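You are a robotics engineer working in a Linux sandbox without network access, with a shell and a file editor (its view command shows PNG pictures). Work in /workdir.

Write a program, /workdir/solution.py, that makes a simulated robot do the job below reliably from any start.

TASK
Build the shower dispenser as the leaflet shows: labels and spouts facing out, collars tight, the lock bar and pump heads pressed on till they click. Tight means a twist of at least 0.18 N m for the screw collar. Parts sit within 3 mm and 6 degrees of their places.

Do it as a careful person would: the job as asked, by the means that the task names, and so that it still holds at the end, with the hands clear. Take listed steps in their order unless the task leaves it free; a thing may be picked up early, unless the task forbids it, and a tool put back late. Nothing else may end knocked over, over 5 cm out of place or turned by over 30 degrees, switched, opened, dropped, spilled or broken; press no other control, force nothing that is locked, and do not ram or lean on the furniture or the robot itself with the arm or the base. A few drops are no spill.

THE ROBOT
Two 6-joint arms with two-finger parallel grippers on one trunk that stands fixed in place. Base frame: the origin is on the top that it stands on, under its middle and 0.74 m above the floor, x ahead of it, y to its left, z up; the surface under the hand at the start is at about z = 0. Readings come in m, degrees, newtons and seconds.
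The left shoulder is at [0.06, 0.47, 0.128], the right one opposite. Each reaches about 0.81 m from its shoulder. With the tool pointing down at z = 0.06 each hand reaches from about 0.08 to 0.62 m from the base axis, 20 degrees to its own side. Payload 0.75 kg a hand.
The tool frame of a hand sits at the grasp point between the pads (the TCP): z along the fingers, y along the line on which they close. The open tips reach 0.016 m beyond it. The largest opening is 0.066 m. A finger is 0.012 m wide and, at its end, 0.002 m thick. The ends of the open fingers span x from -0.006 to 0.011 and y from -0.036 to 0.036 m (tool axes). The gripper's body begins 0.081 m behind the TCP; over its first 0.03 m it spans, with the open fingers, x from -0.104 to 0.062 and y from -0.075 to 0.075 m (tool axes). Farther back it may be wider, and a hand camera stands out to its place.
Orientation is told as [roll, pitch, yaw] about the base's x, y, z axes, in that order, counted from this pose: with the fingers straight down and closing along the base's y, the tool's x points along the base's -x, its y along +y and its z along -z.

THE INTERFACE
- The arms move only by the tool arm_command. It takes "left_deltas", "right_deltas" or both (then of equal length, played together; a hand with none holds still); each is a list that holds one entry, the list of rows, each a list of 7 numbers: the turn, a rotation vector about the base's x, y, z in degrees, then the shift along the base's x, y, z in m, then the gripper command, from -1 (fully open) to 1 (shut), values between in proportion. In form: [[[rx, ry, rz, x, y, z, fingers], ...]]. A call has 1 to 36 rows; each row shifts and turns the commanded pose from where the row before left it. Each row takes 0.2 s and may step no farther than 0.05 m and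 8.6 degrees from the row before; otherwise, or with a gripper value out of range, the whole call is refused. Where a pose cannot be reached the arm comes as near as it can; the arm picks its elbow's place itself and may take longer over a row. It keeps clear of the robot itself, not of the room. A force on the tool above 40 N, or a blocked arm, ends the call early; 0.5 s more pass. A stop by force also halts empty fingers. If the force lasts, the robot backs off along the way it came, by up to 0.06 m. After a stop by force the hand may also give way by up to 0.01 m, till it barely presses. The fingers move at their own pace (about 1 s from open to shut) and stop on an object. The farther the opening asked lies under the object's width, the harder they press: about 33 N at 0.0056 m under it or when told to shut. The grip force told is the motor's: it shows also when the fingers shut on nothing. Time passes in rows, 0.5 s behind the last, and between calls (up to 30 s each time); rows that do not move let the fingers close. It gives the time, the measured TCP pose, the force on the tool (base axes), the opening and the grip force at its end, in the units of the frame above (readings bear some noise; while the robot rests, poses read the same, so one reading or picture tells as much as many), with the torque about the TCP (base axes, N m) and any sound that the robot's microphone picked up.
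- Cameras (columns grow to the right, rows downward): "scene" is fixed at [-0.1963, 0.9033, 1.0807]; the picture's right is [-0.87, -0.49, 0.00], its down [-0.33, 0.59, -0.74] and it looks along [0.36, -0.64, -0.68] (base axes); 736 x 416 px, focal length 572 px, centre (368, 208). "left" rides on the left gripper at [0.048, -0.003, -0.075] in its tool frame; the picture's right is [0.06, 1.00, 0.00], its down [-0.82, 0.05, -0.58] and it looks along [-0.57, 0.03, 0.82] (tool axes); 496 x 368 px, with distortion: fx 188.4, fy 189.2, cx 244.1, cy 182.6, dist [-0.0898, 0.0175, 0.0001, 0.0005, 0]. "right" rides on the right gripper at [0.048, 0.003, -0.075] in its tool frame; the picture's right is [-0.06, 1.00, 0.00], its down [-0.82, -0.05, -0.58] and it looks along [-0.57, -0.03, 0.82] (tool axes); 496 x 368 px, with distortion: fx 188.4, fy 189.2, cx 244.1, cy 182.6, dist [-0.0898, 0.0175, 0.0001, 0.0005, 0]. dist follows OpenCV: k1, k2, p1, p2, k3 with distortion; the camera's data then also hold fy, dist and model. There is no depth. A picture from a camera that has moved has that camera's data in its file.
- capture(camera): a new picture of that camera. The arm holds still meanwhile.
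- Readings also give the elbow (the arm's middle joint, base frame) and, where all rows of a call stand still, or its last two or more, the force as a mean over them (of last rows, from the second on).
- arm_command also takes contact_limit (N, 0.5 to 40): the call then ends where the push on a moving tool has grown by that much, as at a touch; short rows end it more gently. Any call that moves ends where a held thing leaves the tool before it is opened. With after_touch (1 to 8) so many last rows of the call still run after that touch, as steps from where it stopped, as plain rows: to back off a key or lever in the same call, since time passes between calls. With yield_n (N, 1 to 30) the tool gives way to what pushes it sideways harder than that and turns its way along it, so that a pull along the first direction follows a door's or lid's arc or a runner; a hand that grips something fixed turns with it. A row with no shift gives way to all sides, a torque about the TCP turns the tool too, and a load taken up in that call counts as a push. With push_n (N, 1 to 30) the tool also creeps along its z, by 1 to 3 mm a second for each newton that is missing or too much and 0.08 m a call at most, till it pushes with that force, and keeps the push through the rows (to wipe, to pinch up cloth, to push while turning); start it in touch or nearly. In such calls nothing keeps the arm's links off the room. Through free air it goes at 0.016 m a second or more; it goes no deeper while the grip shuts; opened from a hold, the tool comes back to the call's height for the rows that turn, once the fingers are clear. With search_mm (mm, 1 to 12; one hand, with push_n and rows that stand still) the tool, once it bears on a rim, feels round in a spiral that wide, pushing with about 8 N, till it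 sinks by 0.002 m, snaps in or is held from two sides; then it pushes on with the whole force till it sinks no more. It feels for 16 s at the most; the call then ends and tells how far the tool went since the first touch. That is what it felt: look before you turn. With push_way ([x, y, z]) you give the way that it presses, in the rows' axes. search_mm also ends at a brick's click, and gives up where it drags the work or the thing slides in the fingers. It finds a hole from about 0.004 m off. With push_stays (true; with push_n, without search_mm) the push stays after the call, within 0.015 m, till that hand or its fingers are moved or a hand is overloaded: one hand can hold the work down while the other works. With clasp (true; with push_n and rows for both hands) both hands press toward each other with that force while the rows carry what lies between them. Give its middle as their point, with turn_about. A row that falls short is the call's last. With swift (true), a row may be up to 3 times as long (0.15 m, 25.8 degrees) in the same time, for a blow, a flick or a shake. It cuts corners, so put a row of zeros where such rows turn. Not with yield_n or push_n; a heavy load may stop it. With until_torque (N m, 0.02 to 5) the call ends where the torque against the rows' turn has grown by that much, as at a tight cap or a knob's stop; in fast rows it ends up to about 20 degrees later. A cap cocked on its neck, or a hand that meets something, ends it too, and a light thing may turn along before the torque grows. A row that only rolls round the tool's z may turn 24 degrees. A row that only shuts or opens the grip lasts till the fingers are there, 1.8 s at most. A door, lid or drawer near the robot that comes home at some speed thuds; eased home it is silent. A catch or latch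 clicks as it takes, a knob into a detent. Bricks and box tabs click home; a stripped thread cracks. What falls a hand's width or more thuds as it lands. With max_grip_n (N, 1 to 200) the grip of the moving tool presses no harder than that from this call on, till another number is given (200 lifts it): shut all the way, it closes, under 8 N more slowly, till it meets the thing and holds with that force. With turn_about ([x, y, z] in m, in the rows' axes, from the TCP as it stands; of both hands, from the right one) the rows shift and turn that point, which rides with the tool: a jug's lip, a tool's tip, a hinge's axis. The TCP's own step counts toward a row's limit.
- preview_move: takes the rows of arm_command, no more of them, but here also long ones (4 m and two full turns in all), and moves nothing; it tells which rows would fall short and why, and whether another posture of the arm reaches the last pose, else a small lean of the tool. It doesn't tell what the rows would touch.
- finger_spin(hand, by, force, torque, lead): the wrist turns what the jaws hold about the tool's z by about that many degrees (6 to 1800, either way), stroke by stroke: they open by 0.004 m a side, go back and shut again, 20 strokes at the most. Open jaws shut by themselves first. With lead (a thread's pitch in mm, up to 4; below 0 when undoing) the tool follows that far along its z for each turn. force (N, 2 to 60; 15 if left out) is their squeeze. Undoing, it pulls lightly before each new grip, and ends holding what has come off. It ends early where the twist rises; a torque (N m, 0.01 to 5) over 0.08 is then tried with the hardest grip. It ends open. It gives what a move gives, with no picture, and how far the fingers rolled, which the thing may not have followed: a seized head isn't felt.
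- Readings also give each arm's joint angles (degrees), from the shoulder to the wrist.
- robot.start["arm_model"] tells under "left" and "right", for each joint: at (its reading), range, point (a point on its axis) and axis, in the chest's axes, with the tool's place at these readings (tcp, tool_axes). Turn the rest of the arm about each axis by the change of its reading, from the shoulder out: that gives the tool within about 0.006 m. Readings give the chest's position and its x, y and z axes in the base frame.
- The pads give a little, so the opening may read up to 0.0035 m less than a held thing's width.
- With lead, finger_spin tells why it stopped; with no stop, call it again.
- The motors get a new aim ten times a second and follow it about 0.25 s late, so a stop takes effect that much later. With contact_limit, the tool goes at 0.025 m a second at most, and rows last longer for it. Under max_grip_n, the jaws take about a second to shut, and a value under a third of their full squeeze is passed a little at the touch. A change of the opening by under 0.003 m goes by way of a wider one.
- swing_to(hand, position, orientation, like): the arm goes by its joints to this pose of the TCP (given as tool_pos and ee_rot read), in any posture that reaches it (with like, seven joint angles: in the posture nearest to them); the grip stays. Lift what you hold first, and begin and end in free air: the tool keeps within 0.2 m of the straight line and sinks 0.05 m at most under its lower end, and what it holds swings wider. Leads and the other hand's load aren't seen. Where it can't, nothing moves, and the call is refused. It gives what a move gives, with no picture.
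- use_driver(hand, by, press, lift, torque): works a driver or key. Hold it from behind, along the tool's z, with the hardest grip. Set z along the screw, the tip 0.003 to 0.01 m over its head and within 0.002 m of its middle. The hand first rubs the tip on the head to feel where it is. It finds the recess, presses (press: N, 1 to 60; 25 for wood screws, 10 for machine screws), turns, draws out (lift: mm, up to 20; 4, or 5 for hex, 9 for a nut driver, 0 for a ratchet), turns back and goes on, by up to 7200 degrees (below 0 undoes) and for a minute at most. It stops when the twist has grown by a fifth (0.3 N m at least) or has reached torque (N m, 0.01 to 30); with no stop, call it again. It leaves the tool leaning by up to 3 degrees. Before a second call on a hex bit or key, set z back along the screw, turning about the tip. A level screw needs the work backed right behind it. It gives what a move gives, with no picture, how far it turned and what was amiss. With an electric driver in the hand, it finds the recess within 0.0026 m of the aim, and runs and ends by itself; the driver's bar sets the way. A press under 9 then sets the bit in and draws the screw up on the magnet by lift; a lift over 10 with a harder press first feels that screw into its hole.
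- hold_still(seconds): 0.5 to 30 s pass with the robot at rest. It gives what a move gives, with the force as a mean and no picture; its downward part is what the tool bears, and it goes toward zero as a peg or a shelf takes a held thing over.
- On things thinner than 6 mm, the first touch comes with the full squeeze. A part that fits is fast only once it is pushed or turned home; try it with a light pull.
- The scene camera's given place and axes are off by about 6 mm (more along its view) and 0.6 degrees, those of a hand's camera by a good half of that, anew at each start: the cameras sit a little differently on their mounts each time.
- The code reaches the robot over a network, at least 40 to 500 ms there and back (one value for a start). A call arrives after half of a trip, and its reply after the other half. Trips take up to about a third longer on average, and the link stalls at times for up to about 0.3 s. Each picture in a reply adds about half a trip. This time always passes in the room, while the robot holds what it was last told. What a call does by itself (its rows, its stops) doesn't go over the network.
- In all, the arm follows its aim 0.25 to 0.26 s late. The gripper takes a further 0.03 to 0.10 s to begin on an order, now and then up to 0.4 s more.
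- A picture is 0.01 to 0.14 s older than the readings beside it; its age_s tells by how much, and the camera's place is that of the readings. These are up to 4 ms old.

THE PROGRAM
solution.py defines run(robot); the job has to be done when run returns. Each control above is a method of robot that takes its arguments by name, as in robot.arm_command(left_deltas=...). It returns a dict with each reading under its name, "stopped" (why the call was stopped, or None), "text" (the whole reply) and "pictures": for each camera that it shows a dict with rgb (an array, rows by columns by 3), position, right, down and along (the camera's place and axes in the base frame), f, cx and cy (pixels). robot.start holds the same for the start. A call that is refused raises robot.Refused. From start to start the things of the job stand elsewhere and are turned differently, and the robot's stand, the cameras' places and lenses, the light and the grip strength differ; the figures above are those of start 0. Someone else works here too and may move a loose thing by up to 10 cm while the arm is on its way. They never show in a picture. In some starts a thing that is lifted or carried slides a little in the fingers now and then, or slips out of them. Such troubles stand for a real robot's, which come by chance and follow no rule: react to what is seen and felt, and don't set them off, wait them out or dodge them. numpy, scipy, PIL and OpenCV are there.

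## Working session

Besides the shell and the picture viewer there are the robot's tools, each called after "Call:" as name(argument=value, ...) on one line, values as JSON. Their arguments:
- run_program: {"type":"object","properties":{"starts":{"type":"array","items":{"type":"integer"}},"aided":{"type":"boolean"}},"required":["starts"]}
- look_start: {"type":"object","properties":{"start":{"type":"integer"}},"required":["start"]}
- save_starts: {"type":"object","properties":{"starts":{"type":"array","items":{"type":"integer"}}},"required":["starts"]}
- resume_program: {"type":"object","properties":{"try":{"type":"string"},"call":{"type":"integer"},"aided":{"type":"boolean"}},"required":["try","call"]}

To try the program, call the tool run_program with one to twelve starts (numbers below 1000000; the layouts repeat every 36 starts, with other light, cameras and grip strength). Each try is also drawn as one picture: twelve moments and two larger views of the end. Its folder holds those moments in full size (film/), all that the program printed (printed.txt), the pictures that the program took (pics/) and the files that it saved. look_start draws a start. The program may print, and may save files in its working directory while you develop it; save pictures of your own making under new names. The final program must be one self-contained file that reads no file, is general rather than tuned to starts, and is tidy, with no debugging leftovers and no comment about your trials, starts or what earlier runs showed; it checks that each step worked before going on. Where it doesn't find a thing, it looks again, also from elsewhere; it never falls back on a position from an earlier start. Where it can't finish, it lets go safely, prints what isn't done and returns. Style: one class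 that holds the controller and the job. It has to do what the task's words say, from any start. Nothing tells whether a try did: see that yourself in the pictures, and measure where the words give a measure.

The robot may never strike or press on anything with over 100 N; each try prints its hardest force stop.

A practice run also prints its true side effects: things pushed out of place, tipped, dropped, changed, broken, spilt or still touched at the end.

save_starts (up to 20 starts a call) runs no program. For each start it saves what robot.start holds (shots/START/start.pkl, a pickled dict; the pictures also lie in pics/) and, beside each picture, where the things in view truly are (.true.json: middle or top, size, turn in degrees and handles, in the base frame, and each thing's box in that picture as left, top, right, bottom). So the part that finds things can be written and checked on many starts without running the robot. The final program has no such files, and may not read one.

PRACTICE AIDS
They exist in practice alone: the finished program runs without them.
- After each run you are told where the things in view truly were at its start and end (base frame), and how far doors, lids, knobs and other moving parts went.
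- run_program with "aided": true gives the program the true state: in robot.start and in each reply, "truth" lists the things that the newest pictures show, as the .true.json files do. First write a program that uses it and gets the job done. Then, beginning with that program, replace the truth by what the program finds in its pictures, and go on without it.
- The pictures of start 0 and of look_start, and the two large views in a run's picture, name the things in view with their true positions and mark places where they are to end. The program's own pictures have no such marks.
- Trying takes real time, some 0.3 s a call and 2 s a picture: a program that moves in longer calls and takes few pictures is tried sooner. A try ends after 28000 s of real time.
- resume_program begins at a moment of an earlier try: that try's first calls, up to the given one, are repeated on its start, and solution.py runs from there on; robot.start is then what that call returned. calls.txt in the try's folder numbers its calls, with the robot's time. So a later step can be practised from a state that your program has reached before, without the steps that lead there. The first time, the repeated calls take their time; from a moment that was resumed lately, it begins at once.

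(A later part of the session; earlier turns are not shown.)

```bash
cd /workdir; cat src/d_cal.py src/e_find.py src/f_plan.py
```

```text
# ------------------------------------------------------------- calibration
# The readings come from the motors, so each joint is off by a small angle; the arm's foot and
# its camera sit a little off too. All this is found from pictures of the fingers and the cradle.

ERROR_SPREAD = np.r_[np.array([1.2, 1.0, 1.2, 3.0, 2.0, 2.0]) * DEG, [0.4 * DEG] * 3, [0.005] * 3,
                     0.3 * DEG, 0.3 * DEG, 0.01 * DEG, 0.003, 0.003, 0.001]
CRADLE, CRADLE_AREA = cradle_shape(), (0.12, 0.42, -0.3, 0.3)


def set_errors(arm, errors):
    """errors: six joint offsets, then a step of the camera, then a step of the arm's foot."""
    shoulder = frame(SHOULDER[arm.hand])
    arm.offsets = errors[:6]
    arm.mount = CAMERA_MOUNT[arm.hand] @ nudged(np.eye(4), errors[6:12])
    arm.foot = nudged(shoulder, errors[12:]) @ inverse(shoulder)


def true_tool(arm, joints):
    """Where the tool truly is when the motors read these joint angles."""
    return arm.foot @ tool_pose(arm.hand, joints + arm.offsets)


def motor_joints(arm, pose):
    """What the motors read when the tool truly is at this pose."""
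    return joints_for(arm.hand, inverse(arm.foot) @ pose) - arm.offsets


def settle_view(view, arm):
    """Gives a picture the camera pose, and the finger mask, that the arm's calibration implies."""
    view.tool = true_tool(arm, view.joints)
    view.pose = view.tool @ arm.mount
    view.mask = finger_mask(view)


def sighting(view, fit, wobble):
    """A fitted pose as seen from the camera, weighted for a camera pose that wobbles a little."""
    lever = np.eye(6)
    lever[3:, :3] = np.cross(np.eye(3), fit.pose[:3, 3] - view.pose[:3, 3]).T
    spread = fit.spread + lever @ np.diag(np.repeat(wobble, 3) ** 2) @ lever.T
    back = np.kron(np.eye(2), fit.pose[:3, :3])
    return Record(view=view, seen=inverse(view.pose) @ fit.pose, worth=fit.seen * fit.match ** 4,
                  weight=np.linalg.inv(np.linalg.cholesky(back.T @ spread @ back)))


def sight_fingers(views):
    """Where the open fingers are, seen from their camera; the median picture drops the background."""
    view = Record(**{**vars(views[0]), "image": np.median([one.image for one in views], 0)})
    fingers = finger_shape(np.mean([one.opening for one in views]))
    across = np.linspace(-0.009, 0.009, 19)
    poses = shifted(view.tool, lattice(across, across, 2 * across) @ view.pose[:3, :3].T)
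    light = log_colours(view.image).mean(2)
    inside, outside = (read_map(light, project(view, carry(poses, fingers.edges[:, :3] + k * fingers.edges[:, 6:9])))
                       for k in (-0.001, 0.001))
    best = poses[np.minimum(outside - inside, 0.5).mean(1).argmax()]
    fit = fit_pose(Record(shape=fingers, pose=best), [view], [0.5 * DEG] * 3 + [0.01] * 3, masked=False)
    return sighting(view, fit, (0.05 * DEG, 0.0002)) if fit.match > 0.7 else None


def sight_cradle(view, guesses, slack, reaches):
    fits = [fit_pose(Record(shape=CRADLE, pose=pose), [view], slack, reaches=reaches) for pose in guesses]
    fits = [fit for fit in fits if fit.seen > 80 and fit.match > 0.55]
    if not fits:
        return None
    fit = max(fits, key=lambda one: one.match)
    fit.pose = fit.pose @ upright((0, 0, 0), np.pi * (fit.pose[0, 0] < 0))
    return sighting(view, fit, (0.07 * DEG, 0.0003))


def calibrate(arms, cradle, sightings):
    """Sets the arms' errors and the cradle's pose so as to explain the sightings best."""
    groups = [(arm, [one for one in sightings if one.view.hand == arm.hand]) for arm in arms.values()]
    ordered = [one for arm, own in groups for one in [arm.fingers] + own]
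    weights = np.array([one.weight for one in ordered])

    def misfits(values):
        cradle.pose = upright((*values[:2], 0), values[2])
        errors = []
        for (arm, own), part in zip(groups, values[3:].reshape(2, -1)):
            set_errors(arm, part)
            errors.append(arm.mount @ arm.fingers.seen[None])
            if own:
                tools = true_tool(arm, np.array([one.view.joints for one in own]))
                errors.append(inverse(cradle.pose) @ tools @ arm.mount @ np.array([one.seen for one in own]))
        errors = np.concatenate(errors)
        return (weights @ np.c_[rotvec(errors[:, :3, :3]), errors[:, :3, 3]][..., None])[..., 0]

    spread = np.r_[10, 10, 10, ERROR_SPREAD, ERROR_SPREAD]
    values = np.r_[cradle.pose[:2, 3], yaw_of(cradle.pose), np.zeros(2 * len(ERROR_SPREAD))]
    for scale in (1e3, 30, 10, 5, 4, 4):
        misfit = misfits(values)
        trust = np.repeat(1 / (1 + (misfit ** 2).sum(1) / scale ** 2), 6)
        slope = np.array([(misfits(values + 1e-6 * one) - misfit).ravel() / 1e-6 for one in np.eye(len(values))])
        values -= np.linalg.solve(slope * trust @ slope.T + np.diag(spread ** -2.0),
                                  slope * trust @ misfit.ravel() + values / spread ** 2)
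    for one, misfit in zip(ordered, misfits(values)):
        one.misfit = np.linalg.norm(misfit)


def calibrate_on_cradle(arms, views):
    """Finds the cradle in the pictures and calibrates both arms on it. Gives it and its sightings."""
    sightings = []
    for view in views:
        guesses = [one.pose for one in search(CRADLE, [view], [view.mask], CRADLE_AREA, 3) if one.score > 0.3]
        sightings.append(sight_cradle(view, guesses, [4 * DEG] * 3 + [0.015] * 3, (9, 7, 5, 4, 3, 2, 2, 1.5)))
    sightings = sorted(filter(None, sightings), key=lambda one: -one.worth)
    if not sightings:
        return None, []
    cradle = Record(kind="cradle", shape=CRADLE, pose=sightings[0].view.pose @ sightings[0].seen)
    sightings = [one for one in sightings if apart(one.view.pose @ one.seen, cradle.pose) < 0.05]
    calibrate(arms, cradle, sightings)
    for view in views:
        settle_view(view, arms[view.hand])
    sightings = list(filter(None, (sight_cradle(view, [cradle.pose], [1.5 * DEG] * 3 + [0.005] * 3, (4, 3, 2, 1.5, 1.5))
                                   for view in views)))
    calibrate(arms, cradle, sightings)
    for view in views:
        settle_view(view, arms[view.hand])
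    return cradle, [one for one in sightings if one.misfit < 6]


# ----------------------------------------------------------------- finding

COLOURS = {"orange": "orange", "white": "pale", "green": "green"}
SHAPES = {"leaflet": leaflet_shape(), "rack": rack_shape(), "pump": pump_shape(), "rest": rest_shape(),
          **{name: bottle_shape(colour) for name, colour in COLOURS.items()},
          "bar": bar_shape(), "collar": collar_shape(), "head": head_shape(), "capped": pump_shape(True)}
TABLE = (-0.06, 0.7, -0.76, 0.76)
AREAS = {"leaflet": (0.45, 0.8, -0.5, 0.5)}
GOOD_MATCH = 0.55
FIRM_HOLD = [0.7 * DEG, 1 * DEG, 1.5 * DEG, 0.001, 0.0006, 0.001]
LOOSE_HOLD = [1 * DEG, 4 * DEG, 2 * DEG, 0.003, 0.0007, 0.003]
SLIDE = np.array([0, 7 * DEG, 4 * DEG, 0.003, 0, 0.004])
LABEL_WARMTH = {"orange": -0.45, "white": 0.11, "green": 0.3}


def on_table(shift, yaw=12 * DEG, lean=0.05 * DEG, height=0.0005):
    """Slack for a thing that stands on something level."""
    return np.array([lean, lean, yaw, shift, shift, height])


def facing(views, pose, limit=0.5, most=8):
    """The pictures that show a place from nearest."""
    def distance(view):
        return np.linalg.norm(view.pose[:3, 3] - pose[:3, 3]) + 0.1 * read_map(view.mask, project(view, pose[:3, 3]))
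    return sorted((view for view in views if distance(view) < limit
                   and (np.abs(project(view, pose[:3, 3]) - view.centre) < view.centre + 60).all()), key=distance)[:most]


def trial_poses(kind, pose):
    """Where to begin fitting a thing that a search put at this pose."""
    if kind == "bar":
        return [pose @ frame(z * UP, turn(1, roll * DEG)) for z, roll in ((0, 0), (0.013, 0), (0.007, 15), (0.007, -15))]
    step = SHAPES[kind].cell
    return [nudged(pose, np.array([0, 0, yaw * DEG, x * step, y * step, 0]))
            for yaw, x, y in ((0, 0, 0), (6, 1, 0), (-6, -1, 0), (-3, 0, 1), (3, 0, -1))]


def fit_thing(kind, pose, views, known):
    """The best fit of a thing's edges near a pose."""
    slack = on_table(0.008, 6 * DEG, 6 * DEG, 0.006) if kind == "bar" else on_table(2 * SHAPES[kind].cell)
    views, best = facing(views, pose, 0.65 if kind == "leaflet" else 0.5), None
    for start in trial_poses(kind, pose):
        fit = fit_pose(Record(shape=SHAPES[kind], pose=start), views, slack, known, (7, 5, 3.5, 2.5, 2, 1.5))
        if best is None or fit.match > best.match:
            best = fit
        if best.match > 0.7:
            break
    return Record(kind=kind, shape=SHAPES[kind], **vars(best))


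def convincing(thing):
    return thing.match > GOOD_MATCH and thing.seen > 0.4 * len(thing.shape.edges)


def coverage(view, points, things):
    """How well (0 to 1) a picture shows each point."""
    eye = view.pose[:3, 3]
    return (ramp(np.linalg.norm(points - eye, axis=1), 0.5, 0.3) * (1 - read_map(view.mask, project(view, points)))
            * ~hidden_by(gather(things), eye, points))


def find(kind, views, known, wanted):
    """Up to so many things of a kind that the pictures show, other than the known things."""
    masks, found = [cover_mask(view, known) for view in views], []
    for guess in search(SHAPES[kind], views, masks, AREAS.get(kind, TABLE), wanted + 3):
        if len(found) < wanted and guess.score > 0.25 and all(apart(guess.pose, one.pose) > 0.024 for one in found):
            thing = fit_thing(kind, guess.pose, views, known)
            if convincing(thing) and all(apart(thing.pose, one.pose) > 0.02 for one in found):
                found.append(thing)
    return found


def label_marks(bottle):
    """For each face of a bottle, points on its label, below it and above it."""
    across = np.linspace(-0.013, 0.013, 7)
    faces = bottle.pose @ upright((0, 0, 0), np.arange(4) * np.pi / 2)
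    return [[carry(face, lattice([-0.0255], across, heights))
             for heights in (np.linspace(0.066, 0.104, 8), [0.045, 0.052], [0.115, 0.118])] for face in faces], faces


def label_scores(bottle, views, known):
    """For each face of a bottle, how like a label it looks (0 to 1), or NaN where no picture tells."""
    blockers, scores = gather(known), np.full(4, np.nan)
    for k, (marks, face) in enumerate(zip(*label_marks(bottle))):
        points, values = np.vstack(marks), []
        for view in views:
            sight = view.pose[:3, 3] - marks[0].mean(0)
            size = -sight @ face[:3, 0] / (sight @ sight)
            if (size > 0.6 and read_map(view.mask, project(view, points)).mean() < 0.1
                    and hidden_by(blockers, view.pose[:3, 3], points).mean() < 0.1):
                on, below, above = (np.median(read_map(view.colours["warmth"], project(view, one))) for one in marks)
                values.append((ramp((on - (below + above) / 2) / LABEL_WARMTH[bottle.kind], 0, 1), size ** 2))
        if values:
            scores[k] = np.average([value for value, _ in values], weights=[weight for _, weight in values])
    return scores


def label_face(scores):
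    """The face that bears the label, if the scores settle it."""
    if (scores > 0.65).sum() == 1 and (scores > 0.5).sum() == 1:
        return int(np.nanargmax(scores))
    if (scores < 0.35).sum() == 3 and not (scores < 0.35).all():
        return int(np.argmin(scores < 0.35))
    return None


# ---------------------------------------------------------------- planning
# The arm and what it holds are modelled as balls: centre and radius.

OPEN = 0.066
PINCH = np.array([0.003, 0, 0.008])
HOVER = 0.04
BODY_BALLS = np.array([(0, y, -0.096, 0.022) for y in (-0.06, -0.03, 0, 0.03, 0.06)] + [
    (0.05, 0, -0.087, 0.019), (0.028, 0, -0.1, 0.018), (-0.08, 0, -0.124, 0.034), (-0.045, 0, -0.136, 0.032),
    (0, 0, -0.125, 0.042), (0, 0, -0.16, 0.046), (0, 0, -0.2, 0.05)])
FIXTURES = [Record(kind="fixture", pose=np.eye(4), shape=shape([], solids)) for solids in (
    [block(2, 2, -1, 0)], [cylinder(0.05, 0, 0.06), cylinder(0.035, 0, 1)],
    *([cylinder(0.08, 0, 0.012, *at[:2]), cylinder(0.058, 0, 0.15, *at[:2]), block(0.08, 0.045, 0, 0.06, at[0] - 0.08, at[1])]
      for at in SHOULDER.values()))]


def part(height, width, rise, balls, gates, yaws=np.arange(0, 360, 15), spins=False, clicks=False):
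    """How a part is handled: pinched at a height, from these sides; lifted by rise out of its seat.

    gates: the narrow places on its way down into the seat, each with the heights at which it begins
    and ends, the points of the part that must pass it, and how near they must come.
    spins: it fits its seat from any of its sides. clicks: it is pressed on.
    """
    leans = np.array([0, 10, 20, 30, 40, 50, 60, -15, -30]) * DEG
    grasps = tool_at(height * UP, np.array(yaws)[None] * DEG, leans[:, None]) @ frame(-PINCH)
    return Record(grasps=grasps.reshape(-1, 4, 4), sides=len(yaws), width=width, opening=min(width + 0.018, OPEN),
                  rise=rise, balls=np.array(balls, float), gates=gates, spins=spins, clicks=clicks)


FOOT, PIN_HOLES = np.zeros(3), lattice([0], [-POST_Y, POST_Y], [0])
BOTTLE_PART = part(0.136, 0.0256, 0.052, [(0, 0, z, 0.032) for z in (0.026, 0.05, 0.075, 0.1)],
                   [(0.045, 0.028, FOOT, 0.0009), (0.007, 0, FOOT, 0.004)])
PARTS = {**dict.fromkeys(COLOURS, BOTTLE_PART),
         "pump": part(0.0145, 0.0138, 0.137, [(0, 0, -0.003, 0.014)] + [(0, 0, z, 0.008) for z in np.linspace(-0.12, -0.02, 8)],
                      [(0.133, 0.115, TUBE_END * UP, 0.0015), (0.04, 0, FOOT, 0.002)], spins=True),
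         "collar": part(0.0115, 0.0344, 0.054, [(x, y, 0.009, 0.012) for x, y, _ in circle(0, 0.008, 4)],
                        [(0.051, 0.026, FOOT, 0.0012), (0.02, 0, FOOT, 0.0007)], spins=True),
         "bar": part(0.0085, 0.054, 0.068, [(x, y, 0.003, 0.011) for x, y, _ in lattice([-0.018, 0.018], np.linspace(-0.123, 0.123, 13), [0])],
                     [(0.028, 0, PIN_HOLES, 0.0008)], yaws=(90, 270), spins=True, clicks=True),
         "head": part(0.013, 0.0252, HOVER, [(0, 0, 0.011, 0.014), (-0.02, 0, 0.018, 0.006), (-0.032, 0, 0.018, 0.006)],
                      [(0.018, 0, FOOT, 0.0005)], yaws=[k + yaw for k in (0, 180) for yaw in range(-24, 25, 12)], clicks=True)}


def hand_balls(opening):
    z = np.array([15.5, 12.5, 9, 4, -2, -10, -20, -32, -46, -62, -76]) / 1000
    inner, outer = np.interp(z, [-0.045, -0.005], [0.005, 0]), np.interp(z, [-0.042, 0.017], [0.024, 0.0018])
    radius = (outer - inner) / 2
    back = np.interp(z, [-0.076, -0.052, 0.0154], [-0.018, -0.0237, -0.002]) + 0.7 * radius
    front = np.interp(z, [-0.076, -0.042, 0.0174], [0.021, 0.024, 0.009]) - 0.7 * radius
    return np.vstack([np.c_[x, side * (opening / 2 + inner + radius), z, radius]
                      for x in (back, front) for side in (-1, 1)] + [BODY_BALLS])


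def clearance(arm, joints, balls, things, far=0.03):
    """For each set of joint angles, the least gap (up to far) between the arm and some things."""
    elbow, wrist, tool = arm_chain(arm.hand, joints + arm.offsets)
    links = [elbow + (end - elbow) * share for end, shares in ((wrist, (0, 0.2, 0.4, 0.6, 0.8)), (SHOULDER[arm.hand], (0.2, 0.4)))
             for share in shares]
    points = carry(arm.foot, np.concatenate([carry(tool, balls[:, :3]), np.stack(links, 1)], 1).reshape(-1, 3))
    radii = np.tile(np.r_[balls[:, 3], [0.045] * len(links)], len(joints))
    gaps = np.full(len(points), far)
    for thing in things:
        corners = carry(thing.pose, np.vstack(thing.shape.hulls))
        low, high, near = corners.min(0) - far, corners.max(0) + far, np.flatnonzero(points[:, 2] - radii < corners[:, 2].max() + far)
        near = near[((points[near] + radii[near, None] > low) & (points[near] - radii[near, None] < high)).all(1)]
        if len(near):
            gaps[near] = np.minimum(gaps[near], distance_to(gather([thing]), points[near]) - radii[near])
    return gaps.reshape(len(joints), -1).min(1, initial=far)


def column_costs(arm, tools, opening, rise, things):
    """How awkward it is to come straight down from rise to each tool pose; infinite where it can't be."""
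    heights = np.r_[0, 0.012, np.linspace(0.026, rise, int(rise / 0.025) + 1)]
    joints = motor_joints(arm, frame(tools[:, None, :3, 3] + heights[:, None] * UP, tools[:, None, :3, :3]))
    margin = joint_margin(joints).min(1)
    usable = (margin > 3 * DEG) & (np.ptp(joints, axis=1).max(1) < 70 * DEG)
    costs = np.full(len(tools), np.inf)
    if usable.any():
        gaps = clearance(arm, joints[usable].reshape(-1, 6), hand_balls(opening), things).reshape(usable.sum(), -1)
        room = gaps[:, 1:].min(1)
        costs[usable] = np.where((gaps[:, 0] > -0.0012) & (room > 0.0015), 3 * ramp(room, 0.007, 0.0015), np.inf)
    lean = np.arccos(np.clip(-tools[:, 2, 2], -1, 1))
    return costs + (lean / (30 * DEG)) ** 2 + ramp(margin, 15 * DEG, 3 * DEG) + 0.2 * (joints[:, 0, 5] / np.pi) ** 2


def pair_grasps(handling, taking, leaving):
    """The cheapest cost of taking a part and leaving it, and the index of the grasp at each end."""
    sides = handling.sides if handling.spins else 1
    taking, leaving = taking.reshape(-1, sides), leaving.reshape(-1, sides)
    total = taking.min(1) + leaving.min(1)
    best = total.argmin()
    return total[best], best * sides + taking[best].argmin(), best * sides + leaving[best].argmin()


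def plan_path(arm, goal, balls, things, random):
    """The corners of a free path through joint space that keeps high where it can, or None."""
    ends = np.array([arm.joints, goal])
    poses = true_tool(arm, ends)
    end_room = clearance(arm, ends, balls, things)

    def free(joints):
        away = np.linalg.norm(true_tool(arm, joints)[:, None, :3, 3] - poses[:, :3, 3], axis=2)
        away += 0.03 * np.abs(joints[:, None] - ends).max(2)
        return clearance(arm, joints, balls, things) >= np.minimum((end_room - 0.003 + 0.12 * away).min(1), 0.022)

    for count in (150, 600):
        share = np.clip(random.uniform(-0.6, 1.6, (4 * count, 1)), 0, 1)
        middle = true_tool(arm, ends[0] + share * (ends[1] - ends[0]))
        shifts = random.normal(0, 0.06, (4 * count, 3)) * (1, 1, 0) + random.uniform(0, 0.3, (4 * count, 1)) * UP
        shifts += random.uniform(0, 0.4, (4 * count, 1)) ** 2 * 2 * (SHOULDER[arm.hand] - middle[:, :3, 3]) * (1, 1, 0)
        lifts = [raised(pose, height) for pose in poses for height in (0.02, 0.05, 0.09, 0.13, 0.17, 0.21)]
        nodes = motor_joints(arm, np.concatenate([lifts, shifted(middle, shifts)]))
        nodes = nodes[joint_margin(nodes) > 3 * DEG]
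        nodes = np.vstack([ends, nodes[free(nodes)][:count]])
        tools = true_tool(arm, nodes)
        low = ramp((carry(tools, balls[:, :3])[..., 2] - balls[:, 3]).min(1), 0.17, 0.12)
        offsets = tools[:, None, :3, 3] - tools[:, :3, 3]
        costs = (np.linalg.norm(offsets, axis=2) + 0.05 * np.linalg.norm(nodes[:, None] - nodes, axis=2) + 0.04
                 + 3 * np.maximum(low[:, None], low) * np.linalg.norm(offsets[..., :2], axis=2))
        passed = set()
        for _ in range(2 * count):
            before, route = dijkstra(costs, indices=1, return_predecessors=True)[1], [0]
            while before[route[-1]] >= 0:
                route.append(before[route[-1]])
            if len(route) == 1:
                break
            for a, b in zip(route, route[1:]):
                if (a, b) not in passed and not free(spaced(arm.hand, nodes[[a, b]], 0.008, 3 * DEG)).all():
                    costs[a, b] = costs[b, a] = 0
                    break
                passed.add((a, b))
            else:
                return nodes[route]
    return None


def choose_look(arm, lens, points, normals, things, balls, distance, random):
    """Joint angles from which the camera shows most of some points well, and how well (0 to 1).

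    lens is any picture of that camera; normals, where not zero, tell which way each point faces.
    """
    count = 3000
    aim = points[random.integers(len(points), size=count)]
    yaw, lean = random.uniform(-np.pi, np.pi, count), random.uniform(-15, 45, count) * DEG
    tools = tool_at(np.zeros((count, 3)), yaw, lean)
    cameras = tools @ arm.mount
    sight = unit(np.c_[random.uniform(-0.3, 0.3, count), random.uniform(-0.6, -0.1, count), np.ones(count)])
    eyes = aim - (cameras[:, :3, :3] @ sight[..., None])[..., 0] * distance * random.uniform(0.8, 1.7, (count, 1))
    tools[:, :3, 3] = eyes - cameras[:, :3, 3]
    joints = motor_joints(arm, tools)
    usable = np.flatnonzero((joint_margin(joints) > 6 * DEG) & (tools[:, 2, 3] > 0.17))[:250]
    if len(usable):
        usable = usable[clearance(arm, joints[usable], balls, things) > 0.025]
    blockers, best = gather(things), (None, 0)
    for k in usable:
        pixels = project(lens, carry(lens.pose @ inverse(tools[k] @ arm.mount), points))
        rays = eyes[k] - points
        span = np.linalg.norm(rays, axis=1)
        worth = (1 - read_map(lens.mask, pixels)) * np.minimum(distance / span, 1)
        worth *= np.where(normals.any(1), ramp((rays * normals).sum(1) / span, 0.15, 0.55), 1)
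        penalty = 1 - 0.03 * np.abs(joints[k] - arm.joints).max()
        if worth.mean() * penalty > best[1]:
            best = max(best, (joints[k], (worth * ~hidden_by(blockers, eyes[k], points)).mean() * penalty), key=lambda pair: pair[1])
    return best
```

```bash
cd /workdir; cat src/m_ctl.py src/n_see.py
```

```text
# ------------------------------------------------------ controller and job

PARKED = {hand: joints_for(hand, tool_at((0.3, 0.5 * side, 0.27), -90 * DEG * side)) for hand, side in SIDE.items()}
SURVEY = [(0.3, 0.5, 0.235, -90, 0), (0.3, 0.34, 0.235, -90, 0), (0.28, 0.18, 0.235, -90, 0), (0.27, 0.03, 0.235, -90, 0),
          (0.25, -0.04, 0.235, -85, 22), (0.2, 0.05, 0.27, -150, -15), (0.3, 0.1, 0.235, -170, 0), (0.2, 0.3, 0.235, -170, 0),
          (0.17, 0.22, 0.235, -20, 0), (0.27, 0.05, 0.235, 0, 0), (0.33, 0.1, 0.27, 0, 25), (0.42, 0.2, 0.235, 0, 10),
          (0.42, 0.45, 0.235, 0, 10), (0.22, 0.62, 0.25, 140, 0)]
INVENTORY = {"leaflet": 1, "rack": 1, "pump": 3, "rest": 1, "orange": 1, "green": 1, "white": 1, "bar": 1, "collar": 3, "head": 3}
BAYS = {"orange": BAY_PITCH, "white": 0.0, "green": -BAY_PITCH}
RELAY_COST = 3.0
TIGHT = 0.26


class Setback(Exception):
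    """A step did not work as planned."""


class DispenserBuilder:
    """Drives the two arms and builds the dispenser."""

    def __init__(self, robot):
        self.robot = robot
        self.arms = {hand: Record(hand=hand, offsets=np.zeros(6), mount=CAMERA_MOUNT[hand], foot=np.eye(4), table=None,
                                  lead=np.zeros(6), asked=OPEN, held=None) for hand in SIDE}
        self.things, self.views, self.sounds, self.built, self.last_seen = [], [], [], {}, {}
        self.random, self.restless = np.random.default_rng(0), 0.0
        self.note(robot.start)

    # -- readings

    def note(self, reading):
        """Takes in a reply's readings. Gives why the call was stopped, if it was."""
        self.reading = reading
        for hand, arm in self.arms.items():
            axes = Rotation.from_euler("xyz", reading[hand + "_ee_rot"], degrees=True).as_matrix() @ TOOL_DOWN
            arm.joints = joints_for(hand, frame(reading[hand + "_tool_pos"], axes))
            arm.opening, arm.force = reading[hand + "_opening"], np.array(reading[hand + "_force"])
            arm.twist = abs(reading[hand + "_torque"][2])
        self.sounds += [str(reading["heard"])] if reading.get("heard") else []
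        return reading.get("stopped")

    def heard(self, sound):
        return any(sound in one for one in self.sounds)

    def tool(self, arm):
        return true_tool(arm, arm.joints)

    def picture(self, arm):
        shot = self.robot.capture(camera=arm.hand)["pictures"][arm.hand]
        left, _, right = np.linalg.svd(np.c_[shot["right"], shot["down"], shot["along"]])
        told = frame(shot["position"], left @ right) @ inverse(CAMERA_MOUNT[arm.hand])
        view = Record(hand=arm.hand, image=shot["rgb"].astype(np.float32), joints=joints_for(arm.hand, told),
                      opening=arm.opening, dist=np.array(shot["dist"]), focal=np.array([shot["f"], shot["fy"]]),
                      centre=np.array([shot["cx"], shot["cy"]]))
        settle_view(view, arm)
        if arm.table is not None:
            view.colours = colour_maps(view.image, arm.table)
        return view

    # -- motion

    def anchor(self, arm, joints=None):
        """Aims an arm by an absolute command (by default where it is), so that its aim is known."""
        if joints is None:
            joints = arm.joints + np.mean(joint_slack(arm.hand, arm.joints), 0)
        pose = tool_pose(arm.hand, joints)
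        angles = Rotation.from_matrix(pose[:3, :3] @ TOOL_DOWN).as_euler("xyz", degrees=True)
        try:
            self.note(self.robot.swing_to(hand=arm.hand, position=pose[:3, 3].tolist(), orientation=angles.tolist(),
                                          like=np.insert(joints / DEG * MIRROR[arm.hand], 2, 0).tolist()))
            arm.lead = joints - arm.joints
        except self.robot.Refused:
            arm.lead = np.clip(arm.lead, *joint_slack(arm.hand, arm.joints))

    def follow(self, arm, path, **options):
        """Runs the joints through a path, a row for each entry, leading them by their slack."""
        path = np.vstack([arm.joints, path])
        low, high = joint_slack(arm.hand, path)
        leads = [arm.lead]
        for step, below, above in zip(np.diff(path, axis=0), low[1:], high[1:]):
            leads.append(np.where(step > 0.03 * DEG, above, np.where(step < -0.03 * DEG, below, np.clip(leads[-1], below, above))))
        return self.aim(arm, np.vstack([path[0] + leads[1], path[1:] + leads[1:]]), **options)

    def aim(self, arm, aims, **options):
        """Sends the joints' aim through some values, a row for each, and keeps track of its lead."""
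        aims = np.vstack([arm.joints + arm.lead, aims])
        poses = tool_pose(arm.hand, np.vstack([aims[0]] + [spaced(arm.hand, pair, 0.047, 8.3 * DEG)[1:] for pair in zip(aims, aims[1:])]))
        stopped = self.send(arm, [step_between(a, b) for a, b in zip(poses, poses[1:])] + [np.zeros(6)], **options)
        if not stopped:
            arm.lead = aims[-1] - arm.joints
        return stopped

    def send(self, arm, steps, **options):
        """Sends steps of the commanded pose, with the fingers at the opening last asked for."""
        rows = [[*(step[:3] / DEG).tolist(), *step[3:].tolist(), float(np.clip(1 - 2 * arm.asked / OPEN, -1, 1))]
                for step in steps]
        for first in range(0, len(rows), 36):
            stopped = self.note(self.robot.arm_command(**{arm.hand + "_deltas": [rows[first:first + 36]]}, **options))
            if stopped:
                arm.lead = np.zeros(6)
            if arm.held is not None and (arm.opening < 0.003 or "left the tool" in (stopped or "")):
                thing, arm.held = arm.held, None
                thing.pose = self.tool(arm) @ arm.hold
                self.lose(thing, f"the {thing.kind} slipped out of the fingers")
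            if stopped:
                return stopped
        return None

    def glide(self, arm, pose, pace=0.012, **options):
        """Moves the tool straight to a pose, or as far as it reaches, so many metres in each row."""
        start = self.tool(arm)
        step = step_between(start, pose)
        rows = int(np.ceil(max(np.linalg.norm(step[3:]) / pace, np.linalg.norm(step[:3]) / (5 * DEG), 1)))
        path = motor_joints(arm, np.array([nudged(start, step * (k + 1) / rows) for k in range(rows)]))
        path = path[:np.cumprod(joint_margin(path) > min(joint_margin(arm.joints), 0) - 2 * DEG).sum()]
        return self.follow(arm, path, **options) if len(path) else None

    def correct(self, arm, pose, point=PINCH):
        """Takes one careful step toward a pose, judged at a point of the tool."""
        point = np.reshape(point, (-1, 3)).mean(0)
        now = self.tool(arm) @ frame(point)
        error = step_between(now, pose @ frame(point))
        sinking = abs(error[5]) > 0.0018
        weights = 1 / np.array([DEG, DEG, DEG, 0.0002, 0.0002, 0.0003 if sinking else 0.001])
        damping = 1 / (np.array([1, 3, 3, 1.5, 3, 3] if sinking else [1, 0.25, 0.3, 1.5, 1, 3]) * DEG)
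        slope = weights[:, None] * np.array([step_between(now, true_tool(arm, arm.joints + 1e-5 * one) @ frame(point)) / 1e-5
                                             for one in np.eye(6)]).T
        change = np.linalg.solve(slope.T @ slope + np.diag(damping ** 2), slope.T @ (error * weights * [0.7, 0.7, 0.7, 0.7, 0.7, 1]))
        low, high = joint_slack(arm.hand, arm.joints)
        slack = np.where(change > 0, np.maximum(high - arm.lead, 0), np.minimum(low - arm.lead, 0))
        change += slack * (0.5 * ramp(np.abs(change), 0.03 * DEG, 0.1 * DEG) + 0.4 * ramp(np.abs(change), 0.2 * DEG, 0.6 * DEG))
        return self.aim(arm, arm.joints + arm.lead + np.outer([0.5, 1], change))

    def miss(self, arm, pose, point=PINCH):
        """How far a point of the tool is from where a pose would put it: sideways, and above it."""
        error = np.reshape(carry(self.tool(arm), point) - carry(pose, point), (-1, 3))
        return np.linalg.norm(error[:, :2], axis=1).max(), error[:, 2].mean()

    def settle(self, arm, pose, point=PINCH, within=0.0006, tries=6):
        for _ in range(tries):
            aside, above = self.miss(arm, pose, point)
            if aside < within and abs(above) < 0.002:
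                return
            self.correct(arm, pose, point)

    def lower(self, arm, pose, point=PINCH, stride=0.004):
        """Steers down to a pose in short strides till it is there, held up or clicks. Gives the height left."""
        stalls, sounds = 0, len(self.sounds)
        while stalls < 2 and len(self.sounds) == sounds:
            above = self.miss(arm, pose, point)[1]
            if above < 0.0008 or self.correct(arm, raised(pose, max(above - stride, min(above - 0.002, 0))), point):
                break
            stalls = stalls + 1 if above - self.miss(arm, pose, point)[1] < 0.0006 else 0
        return self.miss(arm, pose, point)[1]

    def press(self, arm, force, **options):
        """Pushes straight down with a force."""
        self.send(arm, np.zeros((3 if options else 10, 6)), push_n=force, push_way=[0, 0, -1], **options)
        arm.lead = np.zeros(6)

    def roll(self, arm, angle, pace, sink=0.0, **options):
        """Rolls the tool by so much in each row while it sinks. Gives why it was stopped, if it was."""
        shares = np.linspace(0, 1, int(np.ceil(abs(angle) / pace)) + 1)[1:, None]
        path = motor_joints(arm, shifted(self.tool(arm), -sink * shares * UP))
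        path[:, 5:] += angle * shares
        return self.follow(arm, path, **options)

    def shut_fingers(self, arm, force=200):
        arm.asked = 0
        self.send(arm, [np.zeros(6)], max_grip_n=force)

    def open_fingers(self, arm, opening):
        """Opens the fingers; the robot may shift the arm's aim as it lets go, so that is set anew."""
        arm.asked = opening
        self.send(arm, [np.zeros(6)], max_grip_n=200)
        self.anchor(arm)

    def rise(self, arm, height):
        self.glide(arm, raised(self.tool(arm), height))

    def obstacles(self, but=None):
        return FIXTURES + [thing for thing in self.things if thing is not but]

    def balls(self, arm):
        """The hand, with what it holds."""
        if arm.held is None:
            return hand_balls(max(arm.opening, arm.asked))
        balls = PARTS[arm.held.kind].balls
        return np.vstack([hand_balls(arm.opening), np.c_[carry(arm.hold, balls[:, :3]), balls[:, 3]]])

    def sweep(self, arm, corners, pace=0.036):
        """Goes from corner to corner through joint space."""
        for corner in corners:
            if self.follow(arm, spaced(arm.hand, [arm.joints, corner], pace, pace / 0.036 * 7 * DEG)[1:]):
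                raise Setback(f"the {arm.hand} arm was stopped on its way")
            if np.abs(arm.lead - np.clip(arm.lead, *joint_slack(arm.hand, arm.joints))).max() > 2.5 * DEG:
                self.anchor(arm)

    def travel(self, arm, joints):
        """Goes round all known things to some joint angles; the other arm makes room first."""
        for other in self.arms.values():
            if other is not arm and np.abs(other.joints - PARKED[other.hand]).max() > 10 * DEG:
                self.travel_alone(other, PARKED[other.hand])
        self.travel_alone(arm, joints)

    def travel_alone(self, arm, joints):
        corners = plan_path(arm, joints, self.balls(arm), self.obstacles(arm.held), self.random)
        if corners is None:
            raise Setback(f"the {arm.hand} arm finds no free way")
        self.sweep(arm, corners[1:], 0.036 if arm.held is None else 0.026)

    # -- seeing

    def survey(self):
        """Looks over the table with both hands, calibrates the arms and finds the things."""
        for arm in self.arms.values():
            self.anchor(arm, PARKED[arm.hand])
        for arm in self.arms.values():
            side, views = SIDE[arm.hand], []
            for x, y, z, yaw, lean in SURVEY:
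                self.sweep(arm, [joints_for(arm.hand, tool_at((x, y * side, z), yaw * side * DEG, lean * DEG))])
                views.append(self.picture(arm))
            self.sweep(arm, [PARKED[arm.hand]])
            arm.table = np.median([table_colour(view.image) for view in views], 0)
            arm.fingers = sight_fingers(views[:7]) or sight_fingers(views)
            if arm.fingers is None:
                raise Setback(f"the {arm.hand} camera does not show its fingers")
            arm.mount, arm.lens = inverse(arm.fingers.seen), views[0]
            for view in views:
                view.colours = colour_maps(view.image, arm.table)
                settle_view(view, arm)
            self.views += views
        self.cradle = calibrate_on_cradle(self.arms, self.views)[0]
        if self.cradle is None:
            raise Setback("the cradle was not found")
        self.add(self.cradle)
        for kind in INVENTORY:
            self.collect(kind)

    def add(self, thing, seat=None):
        thing.seat, thing.faced, thing.turned = seat, False, 0.0
        self.things.append(thing)

    def lose(self, thing, why):
        """Forgets where a thing is, and the pictures that show where it was."""
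        self.things = [other for other in self.things if other is not thing]
        self.built = {place: other for place, other in self.built.items() if other is not thing}
        self.last_seen[thing.kind], self.views = thing.pose, []
        raise Setback(why)

    def every(self, *kinds):
        return [thing for thing in self.things if thing.kind in kinds]

    def loose(self, kind):
        return [thing for thing in self.every(kind) if all(thing is not other for other in self.built.values())]

    def collect(self, kind):
        """Adds what the pictures show of the things of a kind that are still missing."""
        for pose, seat in self.free_seats(kind) if len(self.every(kind)) < INVENTORY[kind] else []:
            thing = fit_thing(kind, pose, self.views, self.things)
            if convincing(thing) and thing.match > 0.65 and apart(thing.pose, pose) < 0.005:
                self.add(thing, seat)
        if kind != "pump" and len(self.every(kind)) < INVENTORY[kind]:
            for thing in find(kind, self.views, self.things, INVENTORY[kind] - len(self.every(kind))):
                self.add(thing)

    def seek(self, kind):
        """Looks for a missing thing: round the place where it was last, then all over the table."""
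        points = lattice(np.arange(*TABLE[:2], 0.02), np.arange(*TABLE[2:], 0.02), [0.012])
        points = points[distance_to(gather(self.obstacles()), points) > 0.004]
        odds, known = np.full(len(points), 0.004), len(self.every(kind))
        if kind in self.last_seen:
            odds += np.exp(-np.linalg.norm(points[:, :2] - self.last_seen[kind][:2, 3], axis=1) / 0.05)
        for view in self.views:
            odds *= 1 - 0.8 * coverage(view, points, self.obstacles())
        for _ in range(24):
            self.collect(kind)
            if len(self.every(kind)) > known:
                self.last_seen.pop(kind, None)
                return
            view = self.look_at(self.random.choice(points, 80, p=odds / odds.sum()))
            odds *= 1 - 0.8 * coverage(view, points, self.obstacles())
        raise Setback(f"the {kind} was not found")

    def look(self, arm):
        """Takes a picture and keeps it among the recent ones."""
        view = self.picture(arm)
        if arm.held is None:
            self.views = self.views[-34:] + [view]
        return view

    def look_at(self, points, normals=(0, 0, 0), distance=0.2):
        """Pictures some points from the best place that a free hand can reach."""
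        normals = np.broadcast_to(normals, points.shape)
        options = [(arm, *choose_look(arm, arm.lens, points, normals, self.obstacles(), hand_balls(OPEN), distance, self.random))
                   for arm in self.arms.values() if arm.held is None]
        arm, joints, worth = max(options, key=lambda option: option[2])
        if worth == 0:
            raise Setback("no hand can look there")
        arm.asked = OPEN
        self.travel(arm, joints)
        return self.look(arm)

    def face(self, bottle):
        """Finds a bottle's label, by further looks if need be, and turns its frame to suit."""
        for _ in range(4):
            scores = label_scores(bottle, self.views, self.things)
            marks, faces = label_marks(bottle)
            if label_face(scores) is not None:
                bottle.pose, bottle.faced = faces[label_face(scores)], True
                return
            unsure = np.flatnonzero(~(scores < 0.35)) if not (scores < 0.35).all() else range(4)
            self.look_at(np.vstack([np.vstack(marks[k])[::9] for k in unsure]),
                         np.vstack([np.tile(-faces[k, :3, 0], (len(np.vstack(marks[k])[::9]), 1)) for k in unsure]))
        raise Setback(f"the {bottle.kind} bottle's label was not found")

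    def sight(self, thing, view, held=None):
        """Where one picture puts a thing, going from the thing that it sits on."""
        others = [other for other in self.things if other is not thing]
        pose, slack = thing.pose, on_table(0.004, 5 * DEG, 0.3 * DEG, 0.0008)
        if thing.kind in ("cradle", "rack"):
            slack = on_table(0.002, 0.4 * DEG, 0.3 * DEG, 0.0015)
        elif thing.seat is not None:
            under = self.sight(thing.seat, view)
            if under.match > 0.5 and under.seen > 15:
                pose = under.pose @ inverse(thing.seat.pose) @ pose
            slack = on_table(0.002, 3 * DEG, 0.7 * DEG, 0.0006)
        elif thing.kind == "bar":
            slack = on_table(0.004, 3 * DEG, 2 * DEG, 0.002)
        return fit_pose(Record(shape=thing.shape, pose=pose), [view], slack, others, (9, 6, 4, 3, 2, 1.5, 1.5))

    def confirm(self, thing, view):
        """Updates a thing's pose from a picture, or from a second one. It is lost if neither shows it."""
        fit = self.sight(thing, view)
        if fit.match < GOOD_MATCH or fit.seen < 12:
            fit = self.sight(thing, self.look_at(carry(thing.pose, thing.shape.edges[:, :3]), distance=0.15))
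        if fit.match < GOOD_MATCH:
            self.lose(thing, f"the {thing.kind} is not where it was put")
        thing.pose = fit.pose

    def sight_held(self, arm, view):
        """Finds how a thing is held from the hand's camera: as before, unless a slide fits clearly better."""
        thing, pinch = arm.held, view.tool @ frame(PINCH)
        lever = np.kron(np.eye(2), pinch[:3, :3])
        lever[3:, :3] = np.cross(pinch[:3, :3].T, (view.tool @ arm.hold)[:3, 3] - pinch[:3, 3]).T

        def fit_from(slide, slack):
            pose = pinch @ nudged(np.eye(4), slide) @ frame(-PINCH) @ arm.hold
            return fit_pose(Record(shape=thing.shape, pose=pose), [view], lever * np.square(slack) @ lever.T,
                            reaches=(7, 5, 3.5, 2.5, 2, 1.5, 1.5))

        best = fit_from(np.zeros(6), FIRM_HOLD)
        if best.match < 0.78:
            slid = max((fit_from(slide, LOOSE_HOLD) for slide in self.random.normal(0, SLIDE, (50, 6))),
                       key=lambda fit: (fit.match - 0.5) * fit.seen - 8 * np.linalg.norm(step_between(best.pose, fit.pose)[:3]))
            if (slid.match - best.match) * slid.seen > 7:
                best = slid
        if best.match > 0.45:
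            arm.hold = inverse(view.tool) @ best.pose
        thing.pose = view.tool @ arm.hold
        return best
```

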